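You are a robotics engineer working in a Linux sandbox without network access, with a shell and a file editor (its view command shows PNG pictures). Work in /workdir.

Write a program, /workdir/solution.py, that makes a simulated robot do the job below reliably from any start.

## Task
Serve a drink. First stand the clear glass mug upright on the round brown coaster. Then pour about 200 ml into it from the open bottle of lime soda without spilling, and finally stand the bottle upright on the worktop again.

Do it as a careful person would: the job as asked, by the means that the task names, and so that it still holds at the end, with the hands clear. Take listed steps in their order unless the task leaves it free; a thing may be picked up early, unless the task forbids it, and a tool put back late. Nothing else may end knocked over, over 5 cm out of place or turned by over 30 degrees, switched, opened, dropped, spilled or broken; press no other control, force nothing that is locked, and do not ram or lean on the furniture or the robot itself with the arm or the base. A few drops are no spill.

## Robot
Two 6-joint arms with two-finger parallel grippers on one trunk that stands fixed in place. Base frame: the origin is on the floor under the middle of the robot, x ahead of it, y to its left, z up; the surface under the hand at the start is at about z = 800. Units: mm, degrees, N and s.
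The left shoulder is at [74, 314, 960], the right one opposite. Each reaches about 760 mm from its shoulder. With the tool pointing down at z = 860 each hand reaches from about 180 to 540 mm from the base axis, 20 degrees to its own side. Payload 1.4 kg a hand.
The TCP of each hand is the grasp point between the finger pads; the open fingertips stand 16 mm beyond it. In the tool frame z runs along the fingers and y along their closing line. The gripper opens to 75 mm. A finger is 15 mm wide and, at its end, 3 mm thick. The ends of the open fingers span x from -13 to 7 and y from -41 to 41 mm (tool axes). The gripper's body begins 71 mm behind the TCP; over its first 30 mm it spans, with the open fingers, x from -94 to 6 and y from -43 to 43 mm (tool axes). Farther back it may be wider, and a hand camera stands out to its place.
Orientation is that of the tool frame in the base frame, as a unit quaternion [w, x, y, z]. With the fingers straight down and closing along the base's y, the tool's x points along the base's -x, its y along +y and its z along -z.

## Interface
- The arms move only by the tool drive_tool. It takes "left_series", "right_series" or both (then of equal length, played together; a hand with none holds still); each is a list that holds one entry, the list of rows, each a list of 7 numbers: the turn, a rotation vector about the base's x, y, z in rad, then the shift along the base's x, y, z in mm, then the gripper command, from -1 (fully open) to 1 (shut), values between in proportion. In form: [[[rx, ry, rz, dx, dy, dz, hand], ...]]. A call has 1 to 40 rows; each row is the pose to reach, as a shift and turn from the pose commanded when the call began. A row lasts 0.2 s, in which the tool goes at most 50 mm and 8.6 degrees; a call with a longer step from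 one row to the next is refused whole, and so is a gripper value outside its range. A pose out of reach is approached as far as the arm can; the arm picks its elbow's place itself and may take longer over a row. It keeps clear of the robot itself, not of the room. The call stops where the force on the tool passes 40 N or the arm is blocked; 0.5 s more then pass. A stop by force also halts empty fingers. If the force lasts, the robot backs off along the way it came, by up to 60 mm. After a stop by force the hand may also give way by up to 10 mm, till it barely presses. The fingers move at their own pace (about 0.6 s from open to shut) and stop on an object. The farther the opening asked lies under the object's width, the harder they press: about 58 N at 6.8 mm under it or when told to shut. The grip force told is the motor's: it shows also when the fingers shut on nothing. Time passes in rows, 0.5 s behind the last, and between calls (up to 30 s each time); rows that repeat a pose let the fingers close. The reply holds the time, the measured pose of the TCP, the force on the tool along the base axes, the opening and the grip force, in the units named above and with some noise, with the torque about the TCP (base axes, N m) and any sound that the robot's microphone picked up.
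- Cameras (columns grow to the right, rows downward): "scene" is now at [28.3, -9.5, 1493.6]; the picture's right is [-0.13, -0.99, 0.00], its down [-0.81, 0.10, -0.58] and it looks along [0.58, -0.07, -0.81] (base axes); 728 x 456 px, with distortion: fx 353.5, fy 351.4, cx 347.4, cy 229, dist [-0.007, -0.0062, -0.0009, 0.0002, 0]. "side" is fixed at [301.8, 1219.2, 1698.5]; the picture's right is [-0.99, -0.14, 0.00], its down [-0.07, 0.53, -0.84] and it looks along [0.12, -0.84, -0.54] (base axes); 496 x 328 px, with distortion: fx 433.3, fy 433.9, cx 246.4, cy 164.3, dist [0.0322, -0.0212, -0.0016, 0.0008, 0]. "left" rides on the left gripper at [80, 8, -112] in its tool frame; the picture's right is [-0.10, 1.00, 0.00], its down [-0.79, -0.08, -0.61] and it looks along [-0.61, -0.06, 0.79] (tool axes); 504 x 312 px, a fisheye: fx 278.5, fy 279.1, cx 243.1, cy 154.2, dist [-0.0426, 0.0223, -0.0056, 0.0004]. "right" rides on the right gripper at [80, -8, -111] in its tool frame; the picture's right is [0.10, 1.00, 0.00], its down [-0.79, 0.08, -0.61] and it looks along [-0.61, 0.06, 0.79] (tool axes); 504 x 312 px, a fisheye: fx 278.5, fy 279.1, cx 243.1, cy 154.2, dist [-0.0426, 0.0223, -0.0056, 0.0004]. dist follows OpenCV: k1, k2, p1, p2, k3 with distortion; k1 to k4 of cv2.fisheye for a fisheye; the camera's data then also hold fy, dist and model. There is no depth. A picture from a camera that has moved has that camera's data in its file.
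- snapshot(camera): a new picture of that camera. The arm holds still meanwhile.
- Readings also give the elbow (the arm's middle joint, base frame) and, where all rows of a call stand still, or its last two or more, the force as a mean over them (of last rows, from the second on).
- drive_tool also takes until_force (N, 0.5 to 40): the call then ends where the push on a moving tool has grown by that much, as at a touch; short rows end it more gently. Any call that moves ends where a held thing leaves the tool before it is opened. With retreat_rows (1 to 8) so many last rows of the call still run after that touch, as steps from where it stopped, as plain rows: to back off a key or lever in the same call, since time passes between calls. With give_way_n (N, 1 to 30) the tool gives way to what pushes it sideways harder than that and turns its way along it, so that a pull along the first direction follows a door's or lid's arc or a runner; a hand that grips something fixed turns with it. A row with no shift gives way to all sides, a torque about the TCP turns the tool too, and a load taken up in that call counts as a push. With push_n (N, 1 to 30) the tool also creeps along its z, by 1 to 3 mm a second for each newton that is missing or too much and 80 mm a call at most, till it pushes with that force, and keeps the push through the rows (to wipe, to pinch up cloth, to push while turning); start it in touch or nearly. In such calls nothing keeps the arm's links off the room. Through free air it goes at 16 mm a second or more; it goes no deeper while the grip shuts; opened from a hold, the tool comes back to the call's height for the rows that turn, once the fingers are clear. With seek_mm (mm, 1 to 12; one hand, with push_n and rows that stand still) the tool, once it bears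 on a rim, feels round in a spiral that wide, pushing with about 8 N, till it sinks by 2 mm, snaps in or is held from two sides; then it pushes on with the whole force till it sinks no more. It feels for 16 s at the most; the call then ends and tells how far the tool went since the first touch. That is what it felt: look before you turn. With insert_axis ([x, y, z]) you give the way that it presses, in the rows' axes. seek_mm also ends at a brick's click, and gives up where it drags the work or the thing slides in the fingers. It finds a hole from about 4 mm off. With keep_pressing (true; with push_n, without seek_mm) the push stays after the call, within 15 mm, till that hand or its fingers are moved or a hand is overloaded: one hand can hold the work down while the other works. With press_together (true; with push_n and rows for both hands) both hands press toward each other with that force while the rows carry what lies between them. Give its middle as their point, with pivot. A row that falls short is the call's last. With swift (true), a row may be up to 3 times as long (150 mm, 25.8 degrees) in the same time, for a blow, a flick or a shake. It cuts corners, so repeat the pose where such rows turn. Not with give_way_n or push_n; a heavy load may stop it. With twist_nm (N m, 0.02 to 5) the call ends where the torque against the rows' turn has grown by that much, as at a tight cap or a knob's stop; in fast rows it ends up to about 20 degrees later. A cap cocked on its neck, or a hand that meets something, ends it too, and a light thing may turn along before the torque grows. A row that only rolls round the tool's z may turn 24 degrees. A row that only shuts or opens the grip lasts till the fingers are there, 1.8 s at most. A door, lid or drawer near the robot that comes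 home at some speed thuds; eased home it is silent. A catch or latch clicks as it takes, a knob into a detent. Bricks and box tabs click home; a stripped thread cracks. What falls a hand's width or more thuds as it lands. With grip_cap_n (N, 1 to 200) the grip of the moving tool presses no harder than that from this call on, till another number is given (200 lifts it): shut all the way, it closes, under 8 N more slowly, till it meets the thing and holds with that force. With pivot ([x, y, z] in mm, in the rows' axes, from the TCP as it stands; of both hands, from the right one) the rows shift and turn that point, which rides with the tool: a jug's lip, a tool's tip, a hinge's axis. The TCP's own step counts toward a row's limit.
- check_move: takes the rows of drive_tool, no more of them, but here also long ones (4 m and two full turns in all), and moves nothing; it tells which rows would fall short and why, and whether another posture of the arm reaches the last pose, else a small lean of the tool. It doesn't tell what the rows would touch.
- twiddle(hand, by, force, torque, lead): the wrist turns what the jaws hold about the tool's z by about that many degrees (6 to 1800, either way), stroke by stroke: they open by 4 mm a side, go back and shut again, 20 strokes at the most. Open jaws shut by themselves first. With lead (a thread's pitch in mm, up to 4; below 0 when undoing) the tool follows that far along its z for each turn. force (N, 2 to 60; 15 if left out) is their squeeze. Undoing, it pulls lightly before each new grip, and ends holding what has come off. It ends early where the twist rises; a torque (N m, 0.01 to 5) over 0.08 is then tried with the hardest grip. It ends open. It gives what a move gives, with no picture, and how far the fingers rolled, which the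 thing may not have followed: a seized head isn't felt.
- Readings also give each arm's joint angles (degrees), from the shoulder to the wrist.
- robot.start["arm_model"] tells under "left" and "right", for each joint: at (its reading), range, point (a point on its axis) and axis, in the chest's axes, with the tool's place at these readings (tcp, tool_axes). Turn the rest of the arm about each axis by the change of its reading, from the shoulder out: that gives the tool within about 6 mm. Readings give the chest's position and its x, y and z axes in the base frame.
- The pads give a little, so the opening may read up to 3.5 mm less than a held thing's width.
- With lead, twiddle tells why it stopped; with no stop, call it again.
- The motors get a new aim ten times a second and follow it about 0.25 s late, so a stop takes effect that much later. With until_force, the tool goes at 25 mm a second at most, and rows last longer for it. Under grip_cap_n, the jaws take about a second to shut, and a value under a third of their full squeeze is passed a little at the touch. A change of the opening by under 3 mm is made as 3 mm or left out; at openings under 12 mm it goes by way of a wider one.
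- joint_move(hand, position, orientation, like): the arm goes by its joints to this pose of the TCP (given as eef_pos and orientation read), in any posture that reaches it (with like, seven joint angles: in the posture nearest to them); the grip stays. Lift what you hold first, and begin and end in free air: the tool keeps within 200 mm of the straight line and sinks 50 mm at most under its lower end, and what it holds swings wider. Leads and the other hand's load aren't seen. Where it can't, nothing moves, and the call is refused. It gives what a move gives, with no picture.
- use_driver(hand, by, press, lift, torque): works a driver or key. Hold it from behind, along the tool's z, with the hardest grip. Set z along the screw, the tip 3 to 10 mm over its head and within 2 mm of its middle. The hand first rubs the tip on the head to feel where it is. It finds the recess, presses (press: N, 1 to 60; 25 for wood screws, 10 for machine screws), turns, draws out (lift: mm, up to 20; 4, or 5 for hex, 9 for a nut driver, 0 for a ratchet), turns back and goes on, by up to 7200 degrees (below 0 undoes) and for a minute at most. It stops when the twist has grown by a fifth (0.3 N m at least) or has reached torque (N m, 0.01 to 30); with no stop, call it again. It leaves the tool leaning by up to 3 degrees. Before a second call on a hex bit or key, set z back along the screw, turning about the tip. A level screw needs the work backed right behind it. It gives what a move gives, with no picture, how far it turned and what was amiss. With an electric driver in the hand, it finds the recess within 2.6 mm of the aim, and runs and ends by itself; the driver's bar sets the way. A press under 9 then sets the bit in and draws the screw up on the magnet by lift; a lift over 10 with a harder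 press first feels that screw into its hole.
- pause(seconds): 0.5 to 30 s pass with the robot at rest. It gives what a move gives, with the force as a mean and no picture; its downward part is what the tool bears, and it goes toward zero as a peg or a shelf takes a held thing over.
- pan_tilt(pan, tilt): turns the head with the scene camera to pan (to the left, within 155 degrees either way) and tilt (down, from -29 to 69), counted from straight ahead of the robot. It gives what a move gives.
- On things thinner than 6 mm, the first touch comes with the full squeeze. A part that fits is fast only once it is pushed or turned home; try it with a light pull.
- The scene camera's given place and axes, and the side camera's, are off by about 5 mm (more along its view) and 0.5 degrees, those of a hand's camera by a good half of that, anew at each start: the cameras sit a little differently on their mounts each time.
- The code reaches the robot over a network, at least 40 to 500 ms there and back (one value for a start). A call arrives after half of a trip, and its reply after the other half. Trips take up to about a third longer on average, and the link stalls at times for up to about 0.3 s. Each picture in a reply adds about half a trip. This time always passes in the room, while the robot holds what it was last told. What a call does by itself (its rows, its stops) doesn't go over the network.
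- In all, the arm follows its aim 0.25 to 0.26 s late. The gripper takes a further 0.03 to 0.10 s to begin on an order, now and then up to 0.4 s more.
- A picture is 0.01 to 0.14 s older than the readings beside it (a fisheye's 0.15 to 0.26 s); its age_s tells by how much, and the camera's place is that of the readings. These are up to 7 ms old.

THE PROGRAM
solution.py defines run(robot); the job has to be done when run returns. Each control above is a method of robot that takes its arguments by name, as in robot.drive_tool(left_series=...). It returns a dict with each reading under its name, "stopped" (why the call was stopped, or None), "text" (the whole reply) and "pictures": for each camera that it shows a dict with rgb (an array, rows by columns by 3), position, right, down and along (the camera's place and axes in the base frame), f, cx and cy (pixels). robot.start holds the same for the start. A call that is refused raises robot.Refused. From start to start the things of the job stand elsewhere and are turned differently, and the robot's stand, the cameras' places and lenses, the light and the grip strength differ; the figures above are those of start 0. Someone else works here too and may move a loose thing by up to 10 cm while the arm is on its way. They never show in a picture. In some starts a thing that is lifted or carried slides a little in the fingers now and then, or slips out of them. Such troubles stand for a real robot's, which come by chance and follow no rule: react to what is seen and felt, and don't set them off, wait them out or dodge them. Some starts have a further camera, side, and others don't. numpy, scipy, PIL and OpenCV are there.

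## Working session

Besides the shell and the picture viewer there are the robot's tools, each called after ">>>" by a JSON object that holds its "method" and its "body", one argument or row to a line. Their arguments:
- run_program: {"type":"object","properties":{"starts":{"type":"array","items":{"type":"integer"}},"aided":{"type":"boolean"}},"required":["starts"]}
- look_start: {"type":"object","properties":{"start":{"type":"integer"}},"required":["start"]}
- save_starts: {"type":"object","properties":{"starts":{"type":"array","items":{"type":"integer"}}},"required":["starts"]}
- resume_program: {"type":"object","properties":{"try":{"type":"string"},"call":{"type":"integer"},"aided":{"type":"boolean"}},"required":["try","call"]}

Start 0 reads:
clock: 0.0
left_eef_pos: [281.1, 579.4, 889.0]
left_orientation: [0.004, -0.001, 1.0, 0.008]
left_force: [0.5, -1.0, 0.0]
left_wrist_torque: [-0.01, -0.01, -0.01]
left_finger_gap: 75.0
left_gripper_force: 0.0
left_joint angles: [-46.4, 26.5, 0.0, 92.6, 59.9, 90.3, -46.3]
left_elbow: [155.2, 399.9, 1196.0]
right_eef_pos: [396.2, -301.5, 884.3]
right_orientation: [-0.002, -0.002, 1.0, -0.002]
right_force: [-0.1, 0.5, -0.2]
right_wrist_torque: [0.02, -0.01, -0.01]
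right_finger_gap: 75.0
right_gripper_force: 0.0
right_joint angles: [-0.1, 26.8, 0.0, 93.3, 60.1, 90.2, -0.3]
right_elbow: [199.1, -300.1, 1196.1]
chest position: [-0.0, 0.1, 960.0]
chest axes: [[1.0, 0.0, 0.0], [0.0, 1.0, 0.0], [0.0, 0.0, 1.0]]
head pan, tilt: [-7.3, 54.3]
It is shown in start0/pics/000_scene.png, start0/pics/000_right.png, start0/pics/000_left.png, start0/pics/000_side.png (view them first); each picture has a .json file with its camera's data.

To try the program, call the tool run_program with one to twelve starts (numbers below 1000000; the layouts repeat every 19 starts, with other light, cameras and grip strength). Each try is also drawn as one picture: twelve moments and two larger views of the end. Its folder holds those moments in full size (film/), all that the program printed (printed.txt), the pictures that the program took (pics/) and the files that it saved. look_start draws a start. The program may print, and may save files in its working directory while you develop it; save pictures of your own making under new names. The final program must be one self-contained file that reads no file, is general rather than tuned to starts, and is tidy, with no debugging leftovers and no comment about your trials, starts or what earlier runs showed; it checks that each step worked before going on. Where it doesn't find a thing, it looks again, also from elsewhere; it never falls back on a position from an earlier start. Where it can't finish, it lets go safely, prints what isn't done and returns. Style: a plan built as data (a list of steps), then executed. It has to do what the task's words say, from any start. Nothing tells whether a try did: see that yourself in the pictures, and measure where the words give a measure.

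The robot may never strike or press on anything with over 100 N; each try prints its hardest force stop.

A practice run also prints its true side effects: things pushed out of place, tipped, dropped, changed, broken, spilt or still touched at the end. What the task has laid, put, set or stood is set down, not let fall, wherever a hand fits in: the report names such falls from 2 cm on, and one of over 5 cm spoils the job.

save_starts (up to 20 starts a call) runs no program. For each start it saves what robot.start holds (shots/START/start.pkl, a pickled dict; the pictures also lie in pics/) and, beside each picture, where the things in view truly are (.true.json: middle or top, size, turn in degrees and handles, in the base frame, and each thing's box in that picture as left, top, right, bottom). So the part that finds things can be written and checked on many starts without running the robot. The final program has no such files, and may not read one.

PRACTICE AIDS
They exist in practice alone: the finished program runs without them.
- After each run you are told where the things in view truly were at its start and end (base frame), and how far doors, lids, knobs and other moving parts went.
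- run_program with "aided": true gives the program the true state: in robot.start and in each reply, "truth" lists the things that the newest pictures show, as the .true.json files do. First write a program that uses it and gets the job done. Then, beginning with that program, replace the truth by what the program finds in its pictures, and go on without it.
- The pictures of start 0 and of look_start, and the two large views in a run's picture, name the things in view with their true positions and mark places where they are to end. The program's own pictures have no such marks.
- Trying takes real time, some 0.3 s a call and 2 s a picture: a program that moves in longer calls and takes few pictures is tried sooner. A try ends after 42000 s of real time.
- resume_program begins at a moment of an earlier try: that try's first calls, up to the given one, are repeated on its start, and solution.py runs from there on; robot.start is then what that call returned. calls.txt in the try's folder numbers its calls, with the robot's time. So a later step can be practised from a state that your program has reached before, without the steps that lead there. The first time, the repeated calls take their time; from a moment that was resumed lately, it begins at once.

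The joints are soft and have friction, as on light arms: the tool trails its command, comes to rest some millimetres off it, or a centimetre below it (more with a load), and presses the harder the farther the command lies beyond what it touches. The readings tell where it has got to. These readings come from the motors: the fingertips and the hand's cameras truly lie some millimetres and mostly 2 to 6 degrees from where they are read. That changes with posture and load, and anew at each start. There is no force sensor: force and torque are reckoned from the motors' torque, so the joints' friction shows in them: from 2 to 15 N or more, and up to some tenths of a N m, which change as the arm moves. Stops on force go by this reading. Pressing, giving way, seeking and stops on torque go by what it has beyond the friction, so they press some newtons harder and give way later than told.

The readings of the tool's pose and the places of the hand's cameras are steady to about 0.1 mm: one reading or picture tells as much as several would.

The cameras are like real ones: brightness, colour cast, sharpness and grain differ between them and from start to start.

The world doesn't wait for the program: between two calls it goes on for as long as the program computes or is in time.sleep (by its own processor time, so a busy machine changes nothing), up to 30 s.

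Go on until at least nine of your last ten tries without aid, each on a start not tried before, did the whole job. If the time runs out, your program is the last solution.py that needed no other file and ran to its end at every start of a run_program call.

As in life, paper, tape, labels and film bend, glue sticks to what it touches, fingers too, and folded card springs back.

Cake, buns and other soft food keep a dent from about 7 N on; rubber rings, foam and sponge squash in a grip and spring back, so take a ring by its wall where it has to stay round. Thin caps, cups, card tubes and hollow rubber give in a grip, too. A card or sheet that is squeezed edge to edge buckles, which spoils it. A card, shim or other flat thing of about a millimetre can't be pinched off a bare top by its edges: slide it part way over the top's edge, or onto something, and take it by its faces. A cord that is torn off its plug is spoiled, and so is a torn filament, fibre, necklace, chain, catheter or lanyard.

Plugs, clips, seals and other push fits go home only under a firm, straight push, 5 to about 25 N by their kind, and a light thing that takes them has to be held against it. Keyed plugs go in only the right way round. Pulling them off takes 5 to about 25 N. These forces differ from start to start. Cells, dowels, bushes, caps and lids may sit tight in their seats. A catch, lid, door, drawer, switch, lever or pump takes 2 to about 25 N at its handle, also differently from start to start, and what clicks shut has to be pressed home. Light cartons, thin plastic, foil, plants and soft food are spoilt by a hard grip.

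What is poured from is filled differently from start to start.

```bash
cd /workdir; ls -laR . | head -50; for f in start0/pics/*.json; do echo $f; cat $f; echo; done; nproc; free -g; python3 -c "import cv2, scipy, numpy, sys; print(cv2.__version__, scipy.__version__, numpy.__version__, sys.version)"; pip list 2>/dev/null
```

```text
.:
total 16
drwxr-xr-x  4 agent agent 4096 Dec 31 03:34 .
drwxr-xr-x 22 root  root  4096 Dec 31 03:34 ..
drwxr-xr-x  2 agent agent 4096 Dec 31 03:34 pics
drwxr-xr-x  3 agent agent 4096 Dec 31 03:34 start0

./pics:
total 8
drwxr-xr-x 2 agent agent 4096 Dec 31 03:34 .
drwxr-xr-x 4 agent agent 4096 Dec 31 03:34 ..

./start0:
total 12
drwxr-xr-x 3 agent agent 4096 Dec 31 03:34 .
drwxr-xr-x 4 agent agent 4096 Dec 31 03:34 ..
drwxr-xr-x 2 agent agent 4096 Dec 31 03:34 pics

./start0/pics:
total 1232
drwxr-xr-x 2 agent agent   4096 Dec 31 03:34 .
drwxr-xr-x 3 agent agent   4096 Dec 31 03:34 ..
-rw-r--r-- 1 agent agent    273 Jan  1  1970 000_left.json
-rw-r--r-- 1 agent agent 243903 Jan  1  1970 000_left.png
-rw-r--r-- 1 agent agent    270 Jan  1  1970 000_right.json
-rw-r--r-- 1 agent agent 232222 Jan  1  1970 000_right.png
-rw-r--r-- 1 agent agent    273 Jan  1  1970 000_scene.json
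-rw-r--r-- 1 agent agent 520736 Jan  1  1970 000_scene.png
-rw-r--r-- 1 agent agent    277 Jan  1  1970 000_side.json
-rw-r--r-- 1 agent agent 231397 Jan  1  1970 000_side.png
start0/pics/000_left.json
{"position": [200.9, 584.9, 1000.5], "right": [0.0955, 0.9953, 0.0166], "down": [0.7821, -0.0853, 0.6174], "along": [0.6158, -0.046, -0.7866], "f": 278.5, "cx": 243.1, "cy": 154.2, "fy": 279.1, "dist": [-0.0426, 0.0223, -0.0056, 0.0004], "model": "fisheye", "age_s": 0.211}
start0/pics/000_right.json
{"position": [316.1, -309.0, 995.7], "right": [-0.1, 0.995, -0.0035], "down": [0.7891, 0.0814, 0.6088], "along": [0.6061, 0.0581, -0.7933], "f": 278.5, "cx": 243.1, "cy": 154.2, "fy": 279.1, "dist": [-0.0426, 0.0223, -0.0056, 0.0004], "model": "fisheye", "age_s": 0.197}
start0/pics/000_scene.json
{"position": [28.3, -9.5, 1493.6], "right": [-0.1269, -0.9919, 0.0], "down": [-0.8055, 0.1031, -0.5835], "along": [0.5788, -0.0741, -0.8121], "f": 353.5, "cx": 347.4, "cy": 229.0, "fy": 351.4, "dist": [-0.007, -0.0062, -0.0009, 0.0002, 0], "model": "radial", "age_s": 0.04}
start0/pics/000_side.json
{"position": [301.8, 1219.2, 1698.5], "right": [-0.9903, -0.1386, 0.0], "down": [-0.0742, 0.5301, -0.8447], "along": [0.1171, -0.8365, -0.5353], "f": 433.3, "cx": 246.4, "cy": 164.3, "fy": 433.9, "dist": [0.0322, -0.0212, -0.0016, 0.0008, 0], "model": "radial", "age_s": 0.083}
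2
               total        used        free      shared  buff/cache   available
Mem:               3           0           3           0           0           3
Swap:              0           0           0
4.12.0 1.16.1 2.3.5 3.13.15 (main, Aug  5 2026, 12:25:43) [GCC 15.3.0]
```

View /workdir/start0/pics/000_scene.png

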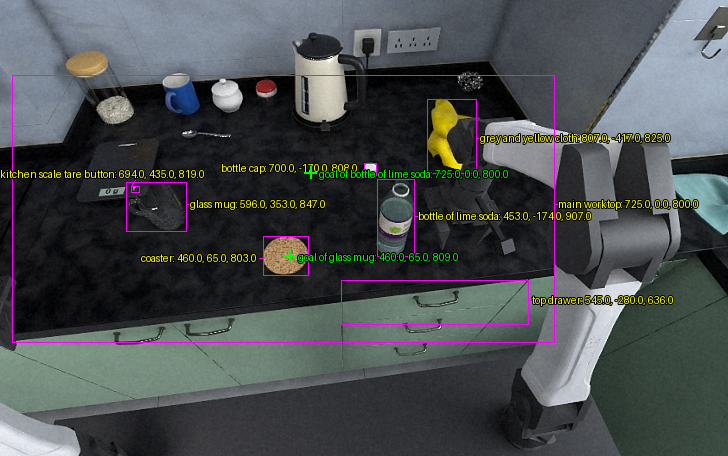

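View /workdir/start0/pics/000_right.png

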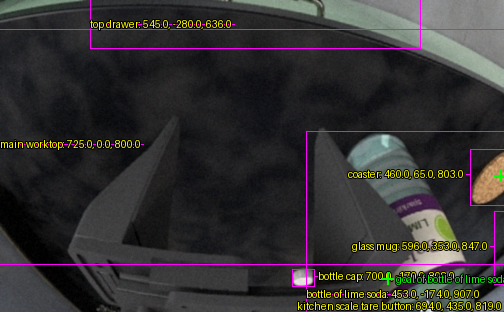

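View /workdir/start0/pics/000_left.png

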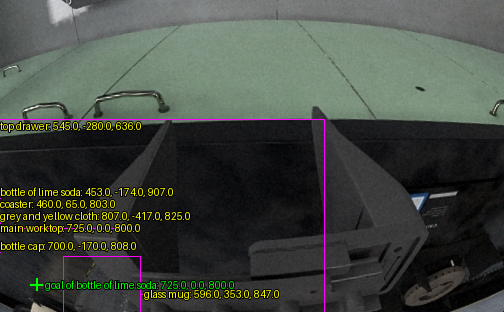

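View /workdir/start0/pics/000_side.png

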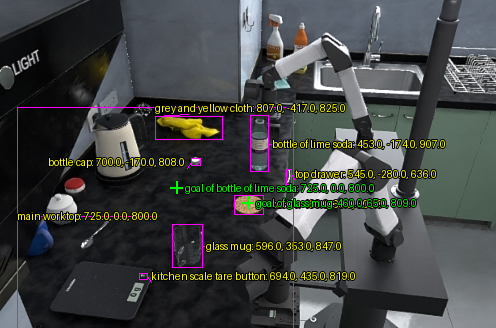

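>>> {"method": "save_starts", "body": {
  "starts": [0,1,2,3,4,5,6,7,8,9,10,11,12,13,14,15,16,17,18]
}}

```text
shots/0: start.pkl, pics/000_scene.true.json, pics/000_right.true.json, pics/000_left.true.json, pics/000_side.true.json
shots/1: start.pkl, pics/000_scene.true.json, pics/000_right.true.json, pics/000_left.true.json, pics/000_side.true.json
shots/2: start.pkl, pics/000_scene.true.json, pics/000_right.true.json, pics/000_left.true.json, pics/000_side.true.json
shots/3: start.pkl, pics/000_scene.true.json, pics/000_right.true.json, pics/000_left.true.json, pics/000_side.true.json
shots/4: start.pkl, pics/000_scene.true.json, pics/000_right.true.json, pics/000_left.true.json, pics/000_side.true.json
shots/5: start.pkl, pics/000_scene.true.json, pics/000_right.true.json, pics/000_left.true.json, pics/000_side.true.json
shots/6: start.pkl, pics/000_scene.true.json, pics/000_right.true.json, pics/000_left.true.json, pics/000_side.true.json
shots/7: start.pkl, pics/000_scene.true.json, pics/000_right.true.json, pics/000_left.true.json, pics/000_side.true.json
shots/8: start.pkl, pics/000_scene.true.json, pics/000_right.true.json, pics/000_left.true.json, pics/000_side.true.json
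shots/9: start.pkl, pics/000_scene.true.json, pics/000_right.true.json, pics/000_left.true.json, pics/000_side.true.json
shots/10: start.pkl, pics/000_scene.true.json, pics/000_right.true.json, pics/000_left.true.json, pics/000_side.true.json
shots/11: start.pkl, pics/000_scene.true.json, pics/000_right.true.json, pics/000_left.true.json, pics/000_side.true.json
shots/12: start.pkl, pics/000_scene.true.json, pics/000_right.true.json, pics/000_left.true.json, pics/000_side.true.json
shots/13: start.pkl, pics/000_scene.true.json, pics/000_right.true.json, pics/000_left.true.json, pics/000_side.true.json
shots/14: start.pkl, pics/000_scene.true.json, pics/000_right.true.json, pics/000_left.true.json, pics/000_side.true.json
shots/15: start.pkl, pics/000_scene.true.json, pics/000_right.true.json, pics/000_left.true.json, pics/000_side.true.json
shots/16: start.pkl, pics/000_scene.true.json, pics/000_right.true.json, pics/000_left.true.json, pics/000_side.true.json
shots/17: start.pkl, pics/000_scene.true.json, pics/000_right.true.json, pics/000_left.true.json, pics/000_side.true.json
shots/18: start.pkl, pics/000_scene.true.json, pics/000_right.true.json, pics/000_left.true.json, pics/000_side.true.json
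```

```bash
cd /workdir; ls shots/0 shots/0/pics; cat shots/0/pics/000_scene.true.json; echo; python3 -c "
import pickle
d=pickle.load(open('shots/0/start.pkl','rb'))
for k,v in d.items():
    if k=='pictures':
        for c,p in v.items(): print(c,{a:(b if a!='rgb' else b.shape) for a,b in p.items()})
    else: print(k,':',v)
"
```

```text
shots/0:
pics
start.pkl

shots/0/pics:
000_left.json
000_left.png
000_left.true.json
000_right.json
000_right.png
000_right.true.json
000_scene.json
000_scene.png
000_scene.true.json
000_side.json
000_side.png
000_side.true.json
{"time_s": 0.0, "things": [{"name": "glass mug", "centre": [596.0, 353.0, 847.0], "size": [119.0, 80.0, 94.0], "yaw": 87.0, "tilt": 0, "foot_top_z": [800.0, 894.0], "box": [126, 182, 186, 231]}, {"name": "coaster", "centre": [460.0, 65.0, 803.0], "size": [100.0, 100.0, 6.0], "yaw": -48.0, "tilt": 0, "foot_top_z": [800.0, 806.0], "box": [263, 236, 308, 275]}, {"name": "bottle of lime soda", "centre": [453.0, -174.0, 907.0], "size": [64.0, 64.0, 214.0], "yaw": -36.0, "tilt": 0, "foot_top_z": [800.0, 1014.0], "box": [377, 179, 414, 256]}, {"name": "main worktop", "top": [725.0, 0.0, 800.0], "size": [740.0, 1240.0], "yaw": 0.0, "box": [12, 75, 554, 342]}, {"name": "top drawer", "centre": [545.0, -280.0, 636.0], "handles": [[338.0, -280.0, 699.0]], "moves": "slides", "axis": [-1.0, 0.0, 0.0], "now": 0.0, "shut_open": [0.0, 360.0], "box": [341, 280, 528, 324]}, {"name": "bottle cap", "centre": [700.0, -170.0, 808.0], "size": [31.0, 31.0, 16.0], "yaw": 0.0, "tilt": 0, "foot_top_z": [800.0, 816.0], "box": [364, 163, 376, 175]}, {"name": "grey and yellow cloth", "centre": [807.0, -417.0, 825.0], "corners": [[717.0, -358.0, 805.0], [644.0, -424.0, 806.0], [877.0, -529.0, 805.0], [932.0, -412.0, 835.0]], "top_z": 862.0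, "own_corners": [[796.0, -466.0, 804.0], [922.0, -407.0, 805.0], [877.0, -529.0, 805.0], [644.0, -424.0, 806.0]], "lies_open": 0.34, "box": [427, 99, 476, 173]}, {"name": "kitchen scale tare button", "centre": [694.0, 435.0, 819.0], "handles": [[694.0, 435.0, 821.0]], "moves": "slides", "axis": [0.0, 0.0, -1.0], "now": -0.0, "shut_open": [0.0, 2.0], "box": [131, 186, 139, 192]}]}
stopped : None
text : clock: 0.0
left_eef_pos: [281.1, 579.4, 889.0]
left_orientation: [0.004, -0.001, 1.0, 0.008]
left_force: [0.5, -1.0, 0.0]
left_wrist_torque: [-0.01, -0.01, -0.01]
left_finger_gap: 75.0
left_gripper_force: 0.0
left_joint angles: [-46.4, 26.5, 0.0, 92.6, 59.9, 90.3, -46.3]
left_elbow: [155.2, 399.9, 1196.0]
right_eef_pos: [396.2, -301.5, 884.3]
right_orientation: [-0.002, -0.002, 1.0, -0.002]
right_force: [-0.1, 0.5, -0.2]
right_wrist_torque: [0.02, -0.01, -0.01]
right_finger_gap: 75.0
right_gripper_force: 0.0
right_joint angles: [-0.1, 26.8, 0.0, 93.3, 60.1, 90.2, -0.3]
right_elbow: [199.1, -300.1, 1196.1]
chest position: [-0.0, 0.1, 960.0]
chest axes: [[1.0, 0.0, 0.0], [0.0, 1.0, 0.0], [0.0, 0.0, 1.0]]
head pan, tilt: [-7.3, 54.3]
clock : 0.0
left_eef_pos : [281.1, 579.4, 889.0]
left_orientation : [0.004, -0.001, 1.0, 0.008]
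left_force : [0.5, -1.0, 0.0]
left_wrist_torque : [-0.01, -0.01, -0.01]
left_finger_gap : 75.0
left_gripper_force : 0.0
left_joint angles : [-46.4, 26.5, 0.0, 92.6, 59.9, 90.3, -46.3]
left_elbow : [155.2, 399.9, 1196.0]
right_eef_pos : [396.2, -301.5, 884.3]
right_orientation : [-0.002, -0.002, 1.0, -0.002]
right_force : [-0.1, 0.5, -0.2]
right_wrist_torque : [0.02, -0.01, -0.01]
right_finger_gap : 75.0
right_gripper_force : 0.0
right_joint angles : [-0.1, 26.8, 0.0, 93.3, 60.1, 90.2, -0.3]
right_elbow : [199.1, -300.1, 1196.1]
chest position : [-0.0, 0.1, 960.0]
chest axes : [[1.0, 0.0, 0.0], [0.0, 1.0, 0.0], [0.0, 0.0, 1.0]]
head pan, tilt : [-7.3, 54.3]
scene {'position': array([  28.3,   -9.5, 1493.6]), 'right': array([-0.1269, -0.9919,  0.    ]), 'down': array([-0.8055,  0.1031, -0.5835]), 'along': array([ 0.5788, -0.0741, -0.8121]), 'f': 353.5, 'cx': 347.4, 'cy': 229.0, 'fy': 351.4, 'dist': array([-0.007 , -0.0062, -0.0009,  0.0002,  0.    ]), 'model': 'radial', 'age_s': 0.04, 'rgb': (456, 728, 3)}
right {'position': array([ 316.1, -309. ,  995.7]), 'right': array([-0.1   ,  0.995 , -0.0035]), 'down': array([0.7891, 0.0814, 0.6088]), 'along': array([ 0.6061,  0.0581, -0.7933]), 'f': 278.5, 'cx': 243.1, 'cy': 154.2, 'fy': 279.1, 'dist': array([-0.0426,  0.0223, -0.0056,  0.0004]), 'model': 'fisheye', 'age_s': 0.197, 'rgb': (312, 504, 3)}
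left {'position': array([ 200.9,  584.9, 1000.5]), 'right': array([0.0955, 0.9953, 0.0166]), 'down': array([ 0.7821, -0.0853,  0.6174]), 'along': array([ 0.6158, -0.046 , -0.7866]), 'f': 278.5, 'cx': 243.1, 'cy': 154.2, 'fy': 279.1, 'dist': array([-0.0426,  0.0223, -0.0056,  0.0004]), 'model': 'fisheye', 'age_s': 0.211, 'rgb': (312, 504, 3)}
side {'position': array([ 301.8, 1219.2, 1698.5]), 'right': array([-0.9903, -0.1386,  0.    ]), 'down': array([-0.0742,  0.5301, -0.8447]), 'along': array([ 0.1171, -0.8365, -0.5353]), 'f': 433.3, 'cx': 246.4, 'cy': 164.3, 'fy': 433.9, 'dist': array([ 0.0322, -0.0212, -0.0016,  0.0008,  0.    ]), 'model': 'radial', 'age_s': 0.083, 'rgb': (328, 496, 3)}
arm_model : {'left': {'at': [-46.39, 26.49, 0.0, 92.59, 59.88, 90.29, -46.26], 'range': [[-148.0, 173.0], [-88.0, 118.0], [0.0, 0.0], [2.0, 175.0], [-88.0, 88.0], [2.0, 178.0], [-118.0, 118.0]], 'point': [[60.0, 300.0, -40.9], [73.8, 314.5, 0.0], [73.8, 314.5, 0.0], [155.0, 399.7, 236.3], [322.8, 575.9, 169.6], [351.0, 605.5, 96.3], [324.0, 577.4, 60.3]], 'axis': [[0.0, 0.0, -1.0], [-0.7241, 0.6897, 0.0], [0.0, 0.0, 0.0], [-0.7241, 0.6897, 0.0], [-0.7241, 0.6897, 0.0], [0.6896, 0.7239, 0.0181], [-0.0088, -0.0166, 0.9998]], 'slides': [False, False, False, False, False, False, False], 'tcp': [281.2, 579.5, -71.0], 'tool_axes': [[-1.0, -0.0022, -0.0088], [-0.0024, 0.9999, 0.0166], [0.0088, 0.0166, -0.9998]]}, 'right': {'at': [-0.12, 26.82, 0.0, 93.33, 60.05, 90.17, -0.3], 'range': [[-148.0, 173.0], [-88.0, 118.0], [0.0, 0.0], [2.0, 175.0], [-88.0, 88.0], [2.0, 178.0], [-118.0, 118.0]], 'point': [[60.0, -300.0, -40.9], [80.0, -300.0, 0.0], [80.0, -300.0, 0.0], [199.1, -300.3, 235.6], [441.1, -300.8, 164.4], [480.4, -300.9, 90.3], [440.7, -300.9, 55.1]], 'axis': [[0.0, 0.0, 1.0], [0.0021, 1.0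, 0.0], [0.0, 0.0, 0.0], [0.0021, 1.0, 0.0], [0.0021, 1.0, 0.0], [-1.0, 0.0021, 0.0035], [-0.0035, -0.003, -1.0]], 'slides': [False, False, False, False, False, False, False], 'tcp': [396.3, -301.4, -75.7], 'tool_axes': [[-1.0, -0.0031, 0.0035], [-0.0031, 1.0, -0.003], [-0.0035, -0.003, -1.0]]}}
```

```bash
cd /workdir; mkdir -p dev; cat > dev/mont.py <<'E'
import sys,cv2,numpy as np
def mont(ims,cols):
    h=max(i.shape[0] for i in ims); w=max(i.shape[1] for i in ims)
    rows=(len(ims)+cols-1)//cols
    M=np.zeros((rows*h,cols*w,3),np.uint8)
    for k,i in enumerate(ims):
        if i.ndim==2: i=cv2.cvtColor(i,cv2.COLOR_GRAY2BGR)
        M[k//cols*h:k//cols*h+i.shape[0],k%cols*w:k%cols*w+i.shape[1]]=i
    return M
if __name__=='__main__':
    out=sys.argv[1]; cols=int(sys.argv[2]); sc=float(sys.argv[3])
    ims=[]
    for f in sys.argv[4:]:
        i=cv2.imread(f); i=cv2.resize(i,None,fx=sc,fy=sc,interpolation=cv2.INTER_CUBIC if sc>1 else cv2.INTER_AREA)
        cv2.putText(i,f[-32:],(3,12),0,0.4,(0,255,255),1); ims.append(i)
    cv2.imwrite(out,mont(ims,cols))
E
python3 dev/mont.py dev/m1.png 2 1 shots/{0,1,2,3,4,5}/pics/000_scene.png
python3 dev/mont.py dev/m2.png 2 1 shots/{6,7,8,9,10,11}/pics/000_scene.png
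python3 dev/mont.py dev/m3.png 2 1 shots/{12,13,14,15,16,17,18}/pics/000_scene.png
```

```text
(no output)
```

View /workdir/dev/m1.png

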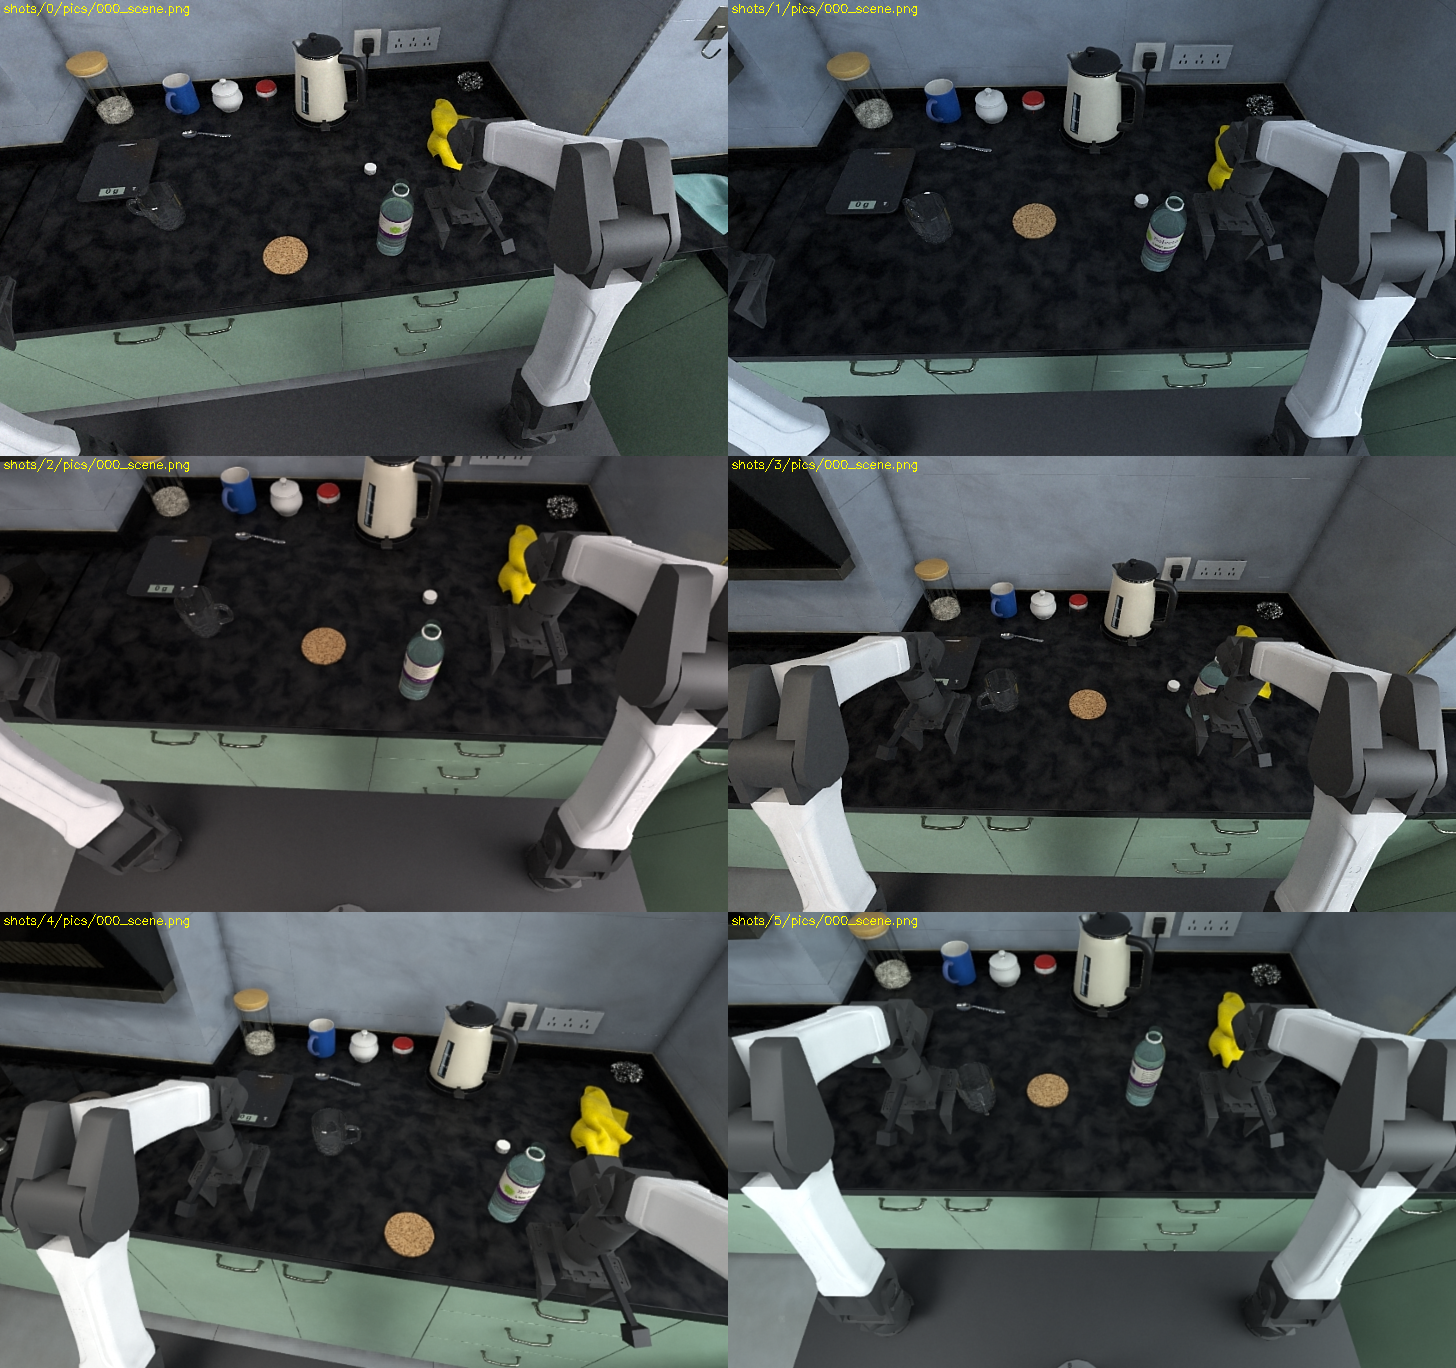

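View /workdir/dev/m2.png

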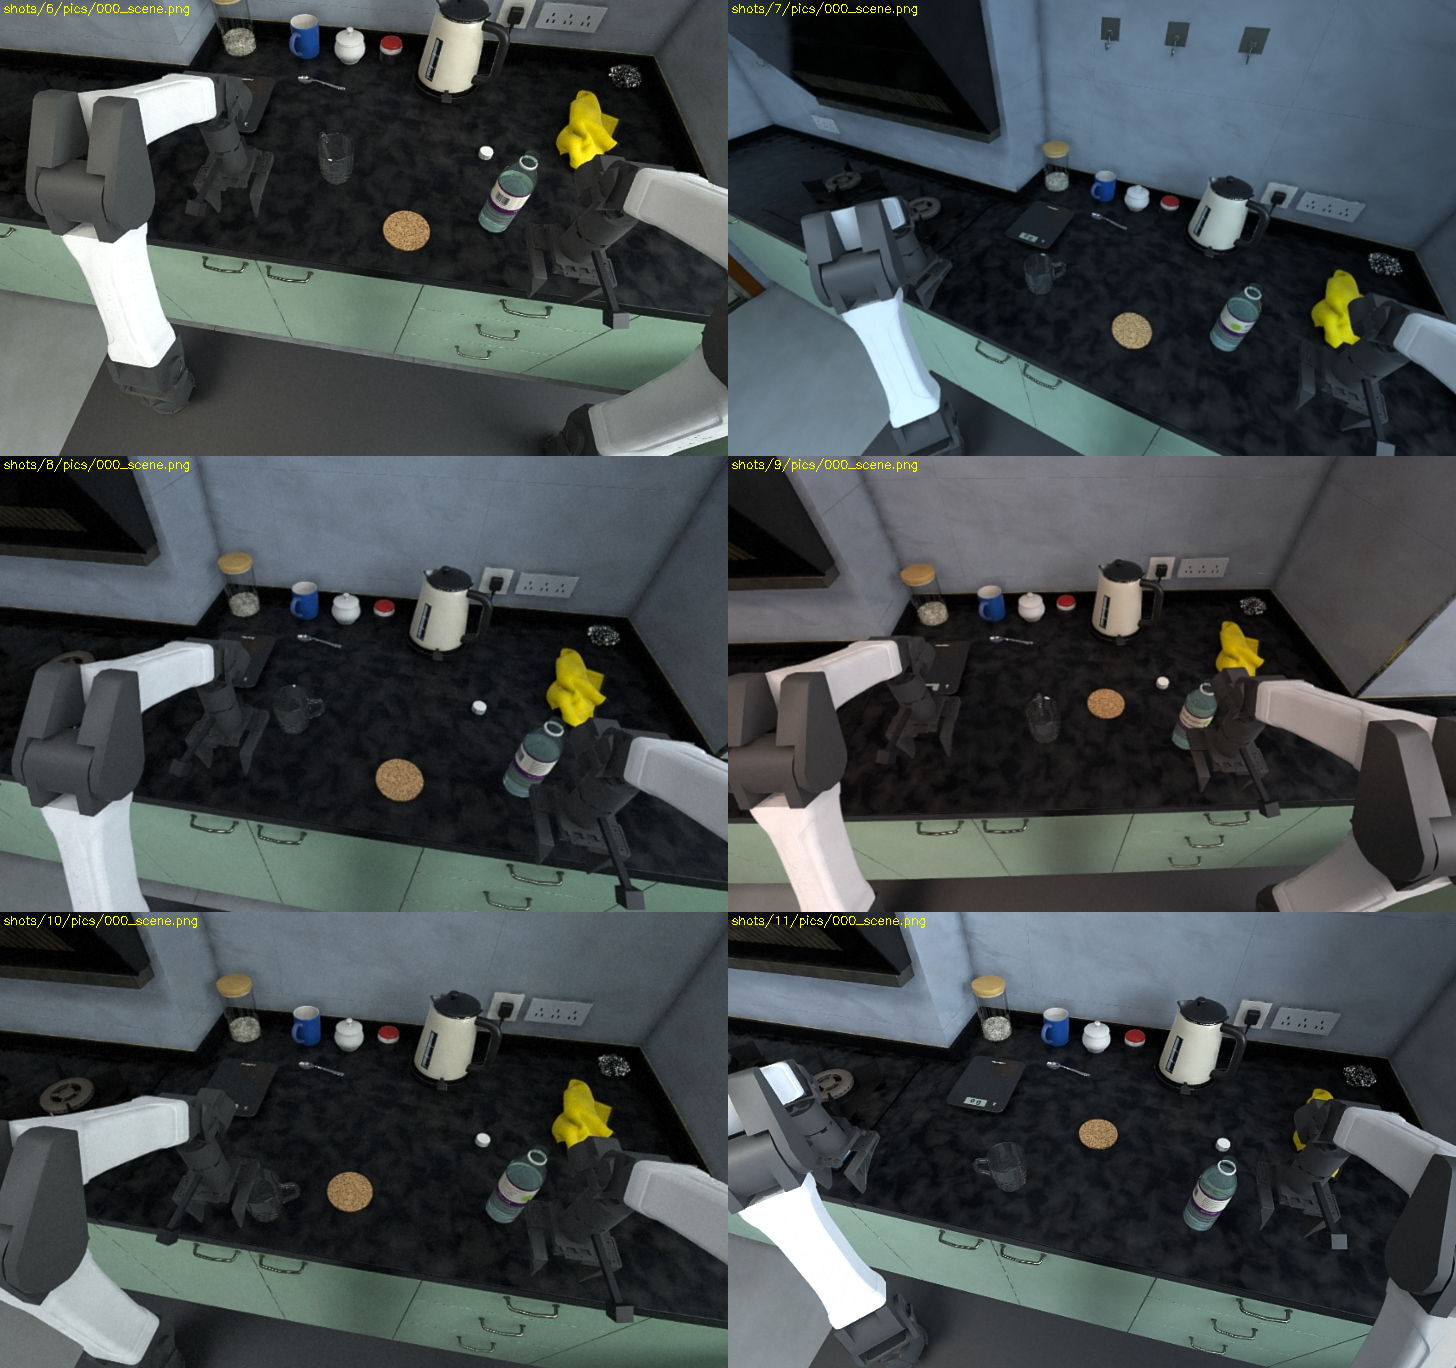

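View /workdir/dev/m3.png

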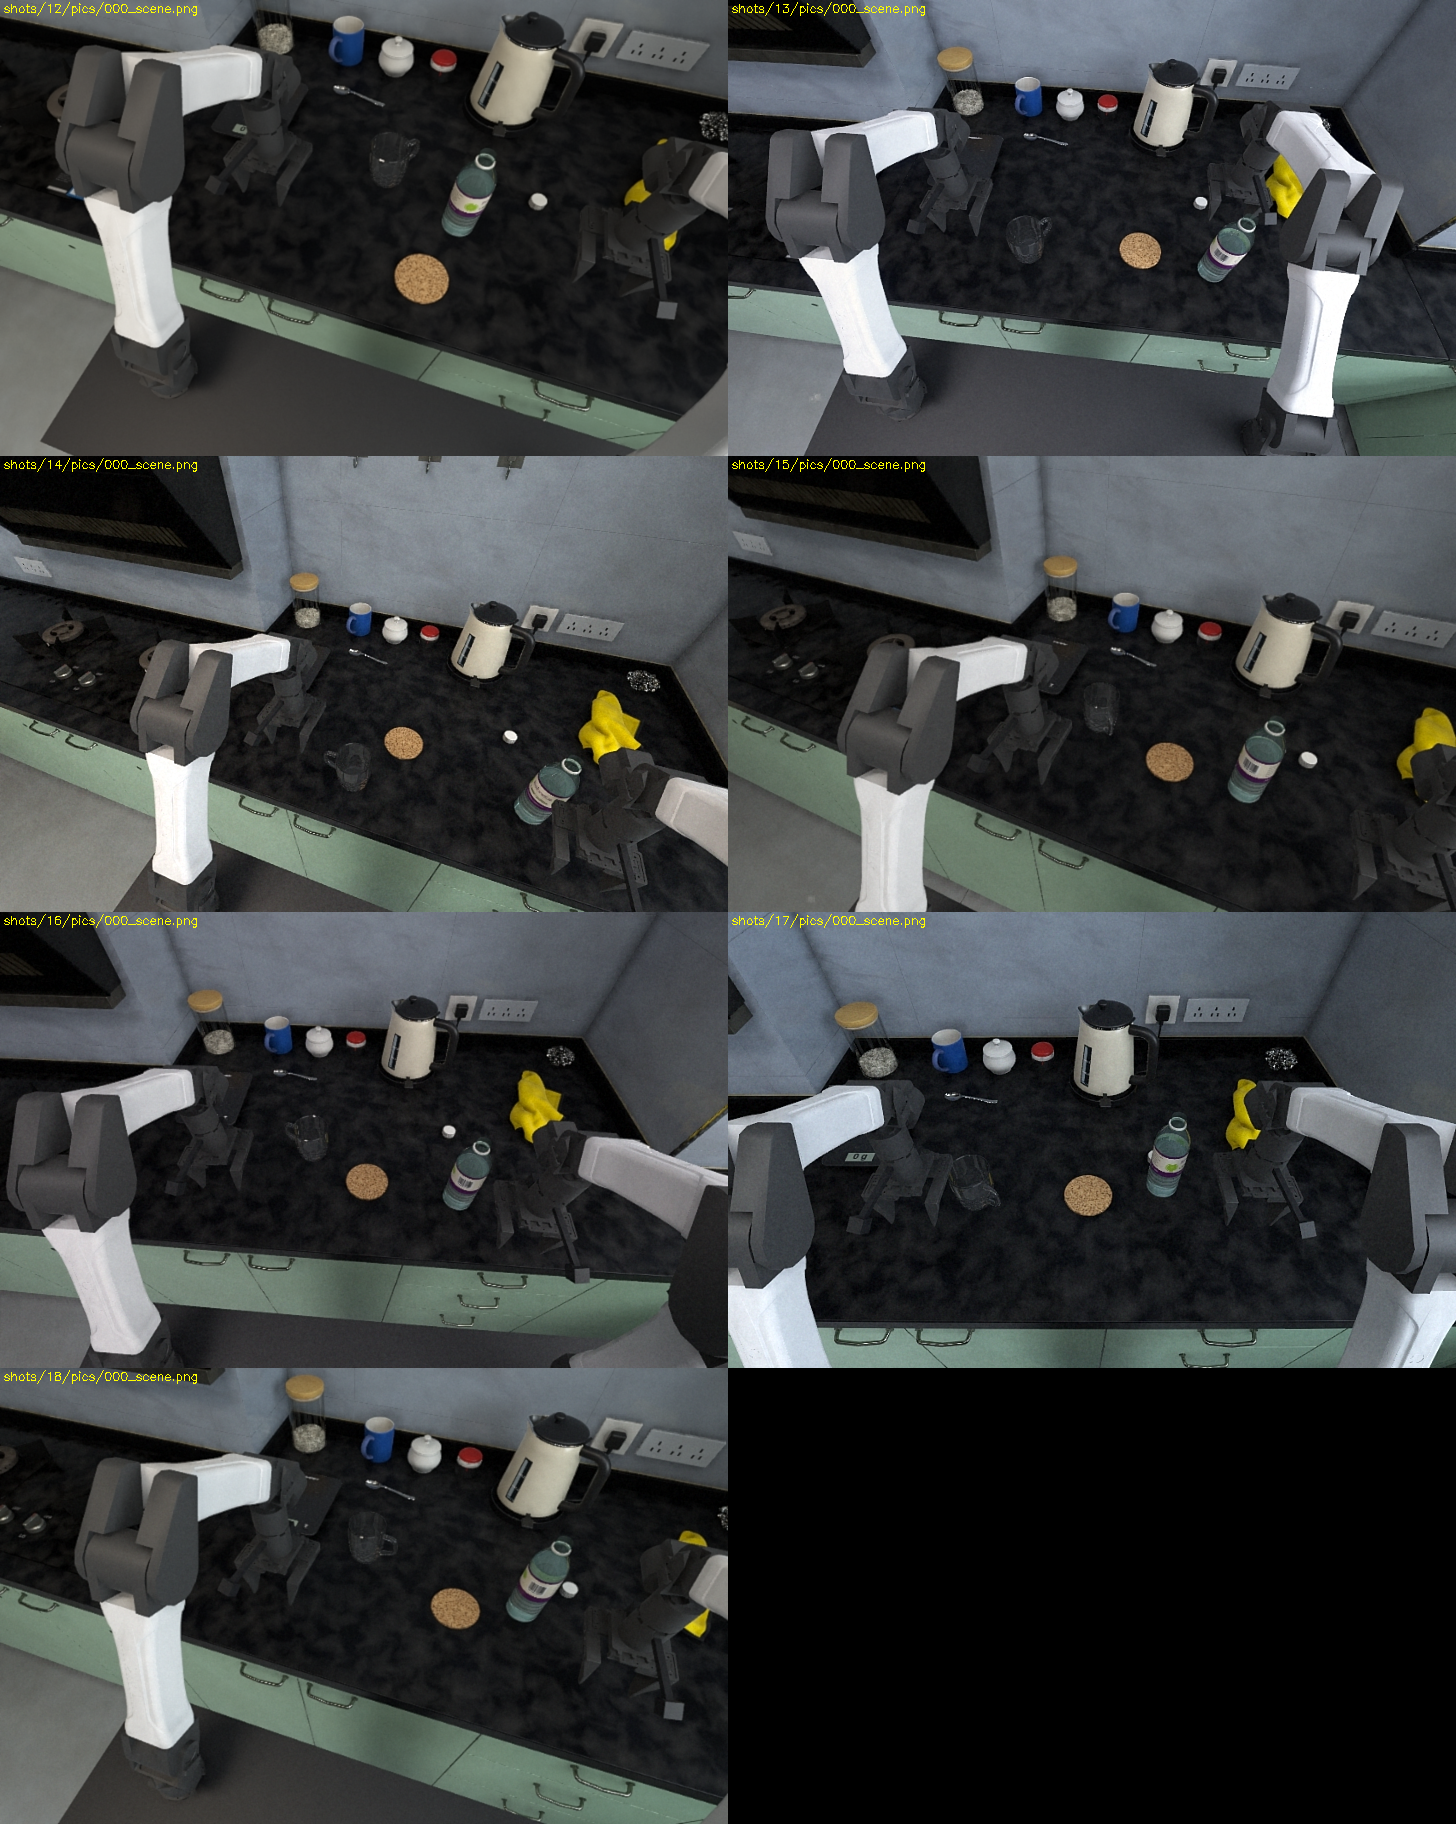

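```bash
cd /workdir; cat > dev/tab.py <<'E'
import json,pickle,glob
for s in range(19):
    d=pickle.load(open(f'shots/{s}/start.pkl','rb'))
    T={}
    for f in glob.glob(f'shots/{s}/pics/*.true.json'):
        for t in json.load(open(f))['things']: T[t['name']]=t
    g=lambda n:(T[n].get('centre') or T[n].get('top')) if n in T else None
    print(s,'mug',g('glass mug'),T['glass mug']['yaw'],T['glass mug']['size'],'co',g('coaster'),T['coaster']['size'][0],'bot',g('bottle of lime soda'),T['bottle of lime soda']['size'],'cap',g('bottle cap'))
    print('    top',g('main worktop'),T['main worktop']['yaw'],'L',d['left_eef_pos'],'R',d['right_eef_pos'],'side' in d['pictures'],d['head pan, tilt'],d['pictures']['scene']['f'],d['pictures']['scene']['position'],d['pictures']['left']['f'], 'scale',g('kitchen scale tare button'))
print(set(T))
E
python3 dev/tab.py
python3 - <<'E'
import cv2,json,numpy as np,sys
sys.path.insert(0,'dev')
from mont import mont
ims=[];ims2=[]
for s in [0,1,2,4,6,7,11,13]:
    T={t['name']:t for t in json.load(open(f'shots/{s}/pics/000_scene.true.json'))['things']}
    im=cv2.imread(f'shots/{s}/pics/000_scene.png')
    for n,L,g in(('glass mug',ims,2.5),('bottle of lime soda',ims2,1.3)):
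        b=T[n]['box'];cx,cy=(b[0]+b[2])//2,(b[1]+b[3])//2
        c=im[cy-45:cy+45,cx-45:cx+45]
        L.append(cv2.resize(np.clip(c*g,0,255).astype(np.uint8),None,fx=4,fy=4,interpolation=cv2.INTER_CUBIC))
cv2.imwrite('dev/m1.png',mont(ims+ims2,4))
E
```

```text
0 mug [596.0, 353.0, 847.0] 87.0 [119.0, 80.0, 94.0] co [460.0, 65.0, 803.0] 100.0 bot [453.0, -174.0, 907.0] [64.0, 64.0, 214.0] cap [700.0, -170.0, 808.0]
    top [725.0, 0.0, 800.0] 0.0 L [281.1, 579.4, 889.0] R [396.2, -301.5, 884.3] True [-7.3, 54.3] 353.5 [  28.3   -9.5 1493.6] 278.5 scale [694.0, 435.0, 819.0]
1 mug [531.0, 318.0, 847.0] 59.0 [119.0, 80.0, 94.0] co [550.0, 85.0, 803.0] 100.0 bot [435.0, -179.0, 907.0] [64.0, 64.0, 214.0] cap [600.0, -170.0, 808.0]
    top [625.0, 0.0, 800.0] 0.0 L [280.3, 576.9, 888.7] R [399.9, -299.1, 886.2] True [-1.0, 54.9] 369.7 [ 2.8300e+01 -1.3000e+00  1.4928e+03] 278.5 scale [594.0, 435.0, 819.0]
2 mug [542.0, 336.0, 847.0] -94.0 [119.0, 80.0, 94.0] co [498.0, 78.0, 803.0] 100.0 bot [395.0, -120.0, 907.0] [64.0, 64.0, 214.0] cap [650.0, -170.0, 808.0]
    top [675.0, 0.0, 800.0] 0.0 L [264.9, 585.4, 890.8] R [397.2, -300.2, 884.2] True [2.3, 60.7] 365.1 [  21.5    2.7 1485.7] 278.5 scale [644.0, 435.0, 819.0]
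3 mug [572.0, 204.0, 847.0] 135.0 [119.0, 80.0, 94.0] co [584.0, -29.0, 803.0] 100.0 bot [559.0, -317.0, 907.0] [64.0, 64.0, 214.0] cap [650.0, -270.0, 808.0]
    top [675.0, -100.0, 800.0] 0.0 L [397.7, 299.2, 885.3] R [397.8, -300.3, 884.6] True [0.7, 48.4] 328.1 [3.4800e+01 1.0000e+00 1.5016e+03] 278.5 scale [644.0, 335.0, 819.0]
4 mug [642.0, 134.0, 847.0] -91.0 [119.0, 80.0, 94.0] co [428.0, -53.0, 803.0] 100.0 bot [512.0, -249.0, 907.0] [64.0, 64.0, 214.0] cap [700.0, -270.0, 808.0]
    top [725.0, -100.0, 800.0] 0.0 L [396.9, 299.7, 885.5] R [306.5, -301.5, 884.5] True [9.3, 48.4] 371.7 [  33.8   13.  1501.7] 278.5 scale [694.0, 335.0, 819.0]
5 mug [509.0, 224.0, 847.0] -156.0 [119.0, 80.0, 94.0] co [561.0, 75.0, 803.0] 100.0 bot [541.0, -146.0, 907.0] [64.0, 64.0, 214.0] cap [650.0, -170.0, 808.0]
    top [675.0, 0.0, 800.0] 0.0 L [394.6, 300.1, 889.6] R [396.6, -302.0, 884.1] True [0.6, 60.0] 354.9 [2.2400e+01 8.0000e-01 1.4865e+03] 278.5 scale None
6 mug [597.0, 143.0, 847.0] 39.0 [119.0, 80.0, 94.0] co [450.0, -45.0, 803.0] 100.0 bot [501.0, -229.0, 907.0] [64.0, 64.0, 214.0] cap [700.0, -220.0, 808.0]
    top [725.0, -50.0, 800.0] 0.0 L [397.3, 297.7, 885.9] R [307.5, -300.3, 884.9] True [9.4, 58.6] 374.1 [  23.1   11.4 1488.2] 278.5 scale [694.0, 385.0, 819.0]
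7 mug [506.0, 344.0, 847.0] -48.0 [119.0, 80.0, 94.0] co [468.0, 77.0, 803.0] 100.0 bot [535.0, -137.0, 907.0] [64.0, 64.0, 214.0] cap [650.0, -170.0, 808.0]
    top [675.0, 0.0, 800.0] 0.0 L [267.9, 587.1, 886.7] R [397.6, -300.7, 884.5] True [25.2, 41.4] 305.1 [  32.4   36.9 1511.9] 278.5 scale [644.0, 435.0, 819.0]
8 mug [587.0, 206.0, 847.0] -75.0 [119.0, 80.0, 94.0] co [468.0, -35.0, 803.0] 100.0 bot [492.0, -282.0, 907.0] [64.0, 64.0, 214.0] cap [700.0, -220.0, 808.0]
    top [725.0, -50.0, 800.0] 0.0 L [397.0, 302.8, 885.4] R [306.6, -302.0, 884.8] True [8.6, 45.0] 373.3 [  36.9   12.5 1506.6] 278.5 scale [694.0, 385.0, 819.0]
9 mug [513.0, 64.0, 847.0] 12.0 [119.0, 80.0, 94.0] co [584.0, -102.0, 803.0] 100.0 bot [462.0, -286.0, 907.0] [64.0, 64.0, 214.0] cap [650.0, -270.0, 808.0]
    top [675.0, -100.0, 800.0] 0.0 L [399.1, 299.4, 884.5] R [304.8, -299.9, 883.8] True [-1.0, 48.5] 327.0 [ 3.4700e+01 -1.5000e+00  1.5015e+03] 278.5 scale [644.0, 335.0, 819.0]
10 mug [388.0, 230.0, 847.0] -71.0 [119.0, 80.0, 94.0] co [453.0, 79.0, 803.0] 100.0 bot [458.0, -245.0, 907.0] [64.0, 64.0, 214.0] cap [650.0, -220.0, 808.0]
    top [675.0, -50.0, 800.0] 0.0 L [305.0, 300.6, 884.8] R [305.1, -300.4, 884.3] True [9.7, 50.6] 359.4 [  31.6   13.3 1498.5] 278.5 scale [644.0, 385.0, 819.0]
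11 mug [429.0, 281.0, 847.0] 103.0 [119.0, 80.0, 94.0] co [619.0, 92.0, 803.0] 100.0 bot [429.0, -162.0, 907.0] [64.0, 64.0, 214.0] cap [650.0, -220.0, 808.0]
    top [675.0, -50.0, 800.0] 0.0 L [289.6, 569.8, 888.2] R [399.7, -300.5, 884.6] True [13.4, 50.6] 354.5 [  30.6   18.3 1498.6] 278.5 scale [644.0, 385.0, 819.0]
12 mug [587.0, 87.0, 847.0] -42.0 [119.0, 80.0, 94.0] co [357.0, -25.0, 803.0] 100.0 bot [494.0, -68.0, 907.0] [64.0, 64.0, 214.0] cap [600.0, -220.0, 808.0]
    top [625.0, -50.0, 800.0] 0.0 L [397.3, 300.4, 884.8] R [396.7, -302.8, 884.6] True [17.5, 58.5] 397.9 [  21.    21.2 1488.3] 278.5 scale [594.0, 385.0, 819.0]
13 mug [418.0, 145.0, 847.0] -41.0 [119.0, 80.0, 94.0] co [438.0, -111.0, 803.0] 100.0 bot [399.0, -274.0, 907.0] [64.0, 64.0, 214.0] cap [600.0, -270.0, 808.0]
    top [625.0, -100.0, 800.0] 0.0 L [397.9, 302.8, 888.3] R [497.9, -297.6, 888.1] True [5.9, 56.2] 326.6 [  26.4    7.5 1491.2] 278.5 scale [594.0, 335.0, 819.0]
14 mug [404.0, 155.0, 847.0] 86.0 [119.0, 80.0, 94.0] co [545.0, 44.0, 803.0] 100.0 bot [450.0, -256.0, 907.0] [64.0, 64.0, 214.0] cap [650.0, -220.0, 808.0]
    top [675.0, -50.0, 800.0] 0.0 L [397.8, 298.5, 884.7] R [306.1, -299.8, 884.4] True [18.6, 44.9] 318.2 [  33.6   26.7 1506.7] 278.5 scale [644.0, 385.0, 819.0]
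15 mug [623.0, 220.0, 847.0] -142.0 [119.0, 80.0, 94.0] co [588.0, 53.0, 803.0] 100.0 bot [572.0, -101.0, 907.0] [64.0, 64.0, 214.0] cap [700.0, -220.0, 808.0]
    top [725.0, -50.0, 800.0] 0.0 L [398.0, 297.5, 885.2] R [397.7, -298.7, 884.3] True [23.2, 43.3] 396.8 [  32.4   33.6 1509. ] 278.5 scale [694.0, 385.0, 819.0]
16 mug [566.0, 150.0, 847.0] 71.0 [119.0, 80.0, 94.0] co [479.0, -8.0, 803.0] 100.0 bot [445.0, -215.0, 907.0] [64.0, 64.0, 214.0] cap [650.0, -220.0, 808.0]
    top [675.0, -50.0, 800.0] 0.0 L [397.2, 302.7, 885.0] R [306.0, -301.6, 884.2] True [4.3, 50.8] 341.8 [  32.3    5.8 1498.4] 278.5 scale [644.0, 385.0, 819.0]
17 mug [486.0, 200.0, 847.0] -128.0 [119.0, 80.0, 94.0] co [503.0, -18.0, 803.0] 100.0 bot [523.0, -173.0, 907.0] [64.0, 64.0, 214.0] cap [600.0, -170.0, 808.0]
    top [625.0, 0.0, 800.0] 0.0 L [397.8, 299.0, 885.7] R [397.2, -300.8, 884.6] True [0.2, 48.2] 397.7 [3.500e+01 3.000e-01 1.502e+03] 278.5 scale [594.0, 435.0, 819.0]
18 mug [617.0, 160.0, 847.0] -102.0 [119.0, 80.0, 94.0] co [530.0, -45.0, 803.0] 100.0 bot [565.0, -176.0, 907.0] [64.0, 64.0, 214.0] cap [650.0, -270.0, 808.0]
    top [675.0, -100.0, 800.0] 0.0 L [397.8, 300.1, 885.4] R [397.9, -300.0, 884.9] True [18.3, 54.9] 393.9 [  24.5   23.3 1492.9] 278.5 scale [644.0, 335.0, 819.0]
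{'bottle cap', 'kitchen scale', 'coaster', 'kitchen scale tare button', 'kettle switch', 'glass mug', 'grey and yellow cloth', 'main worktop', 'bottle of lime soda', 'top drawer'}
```

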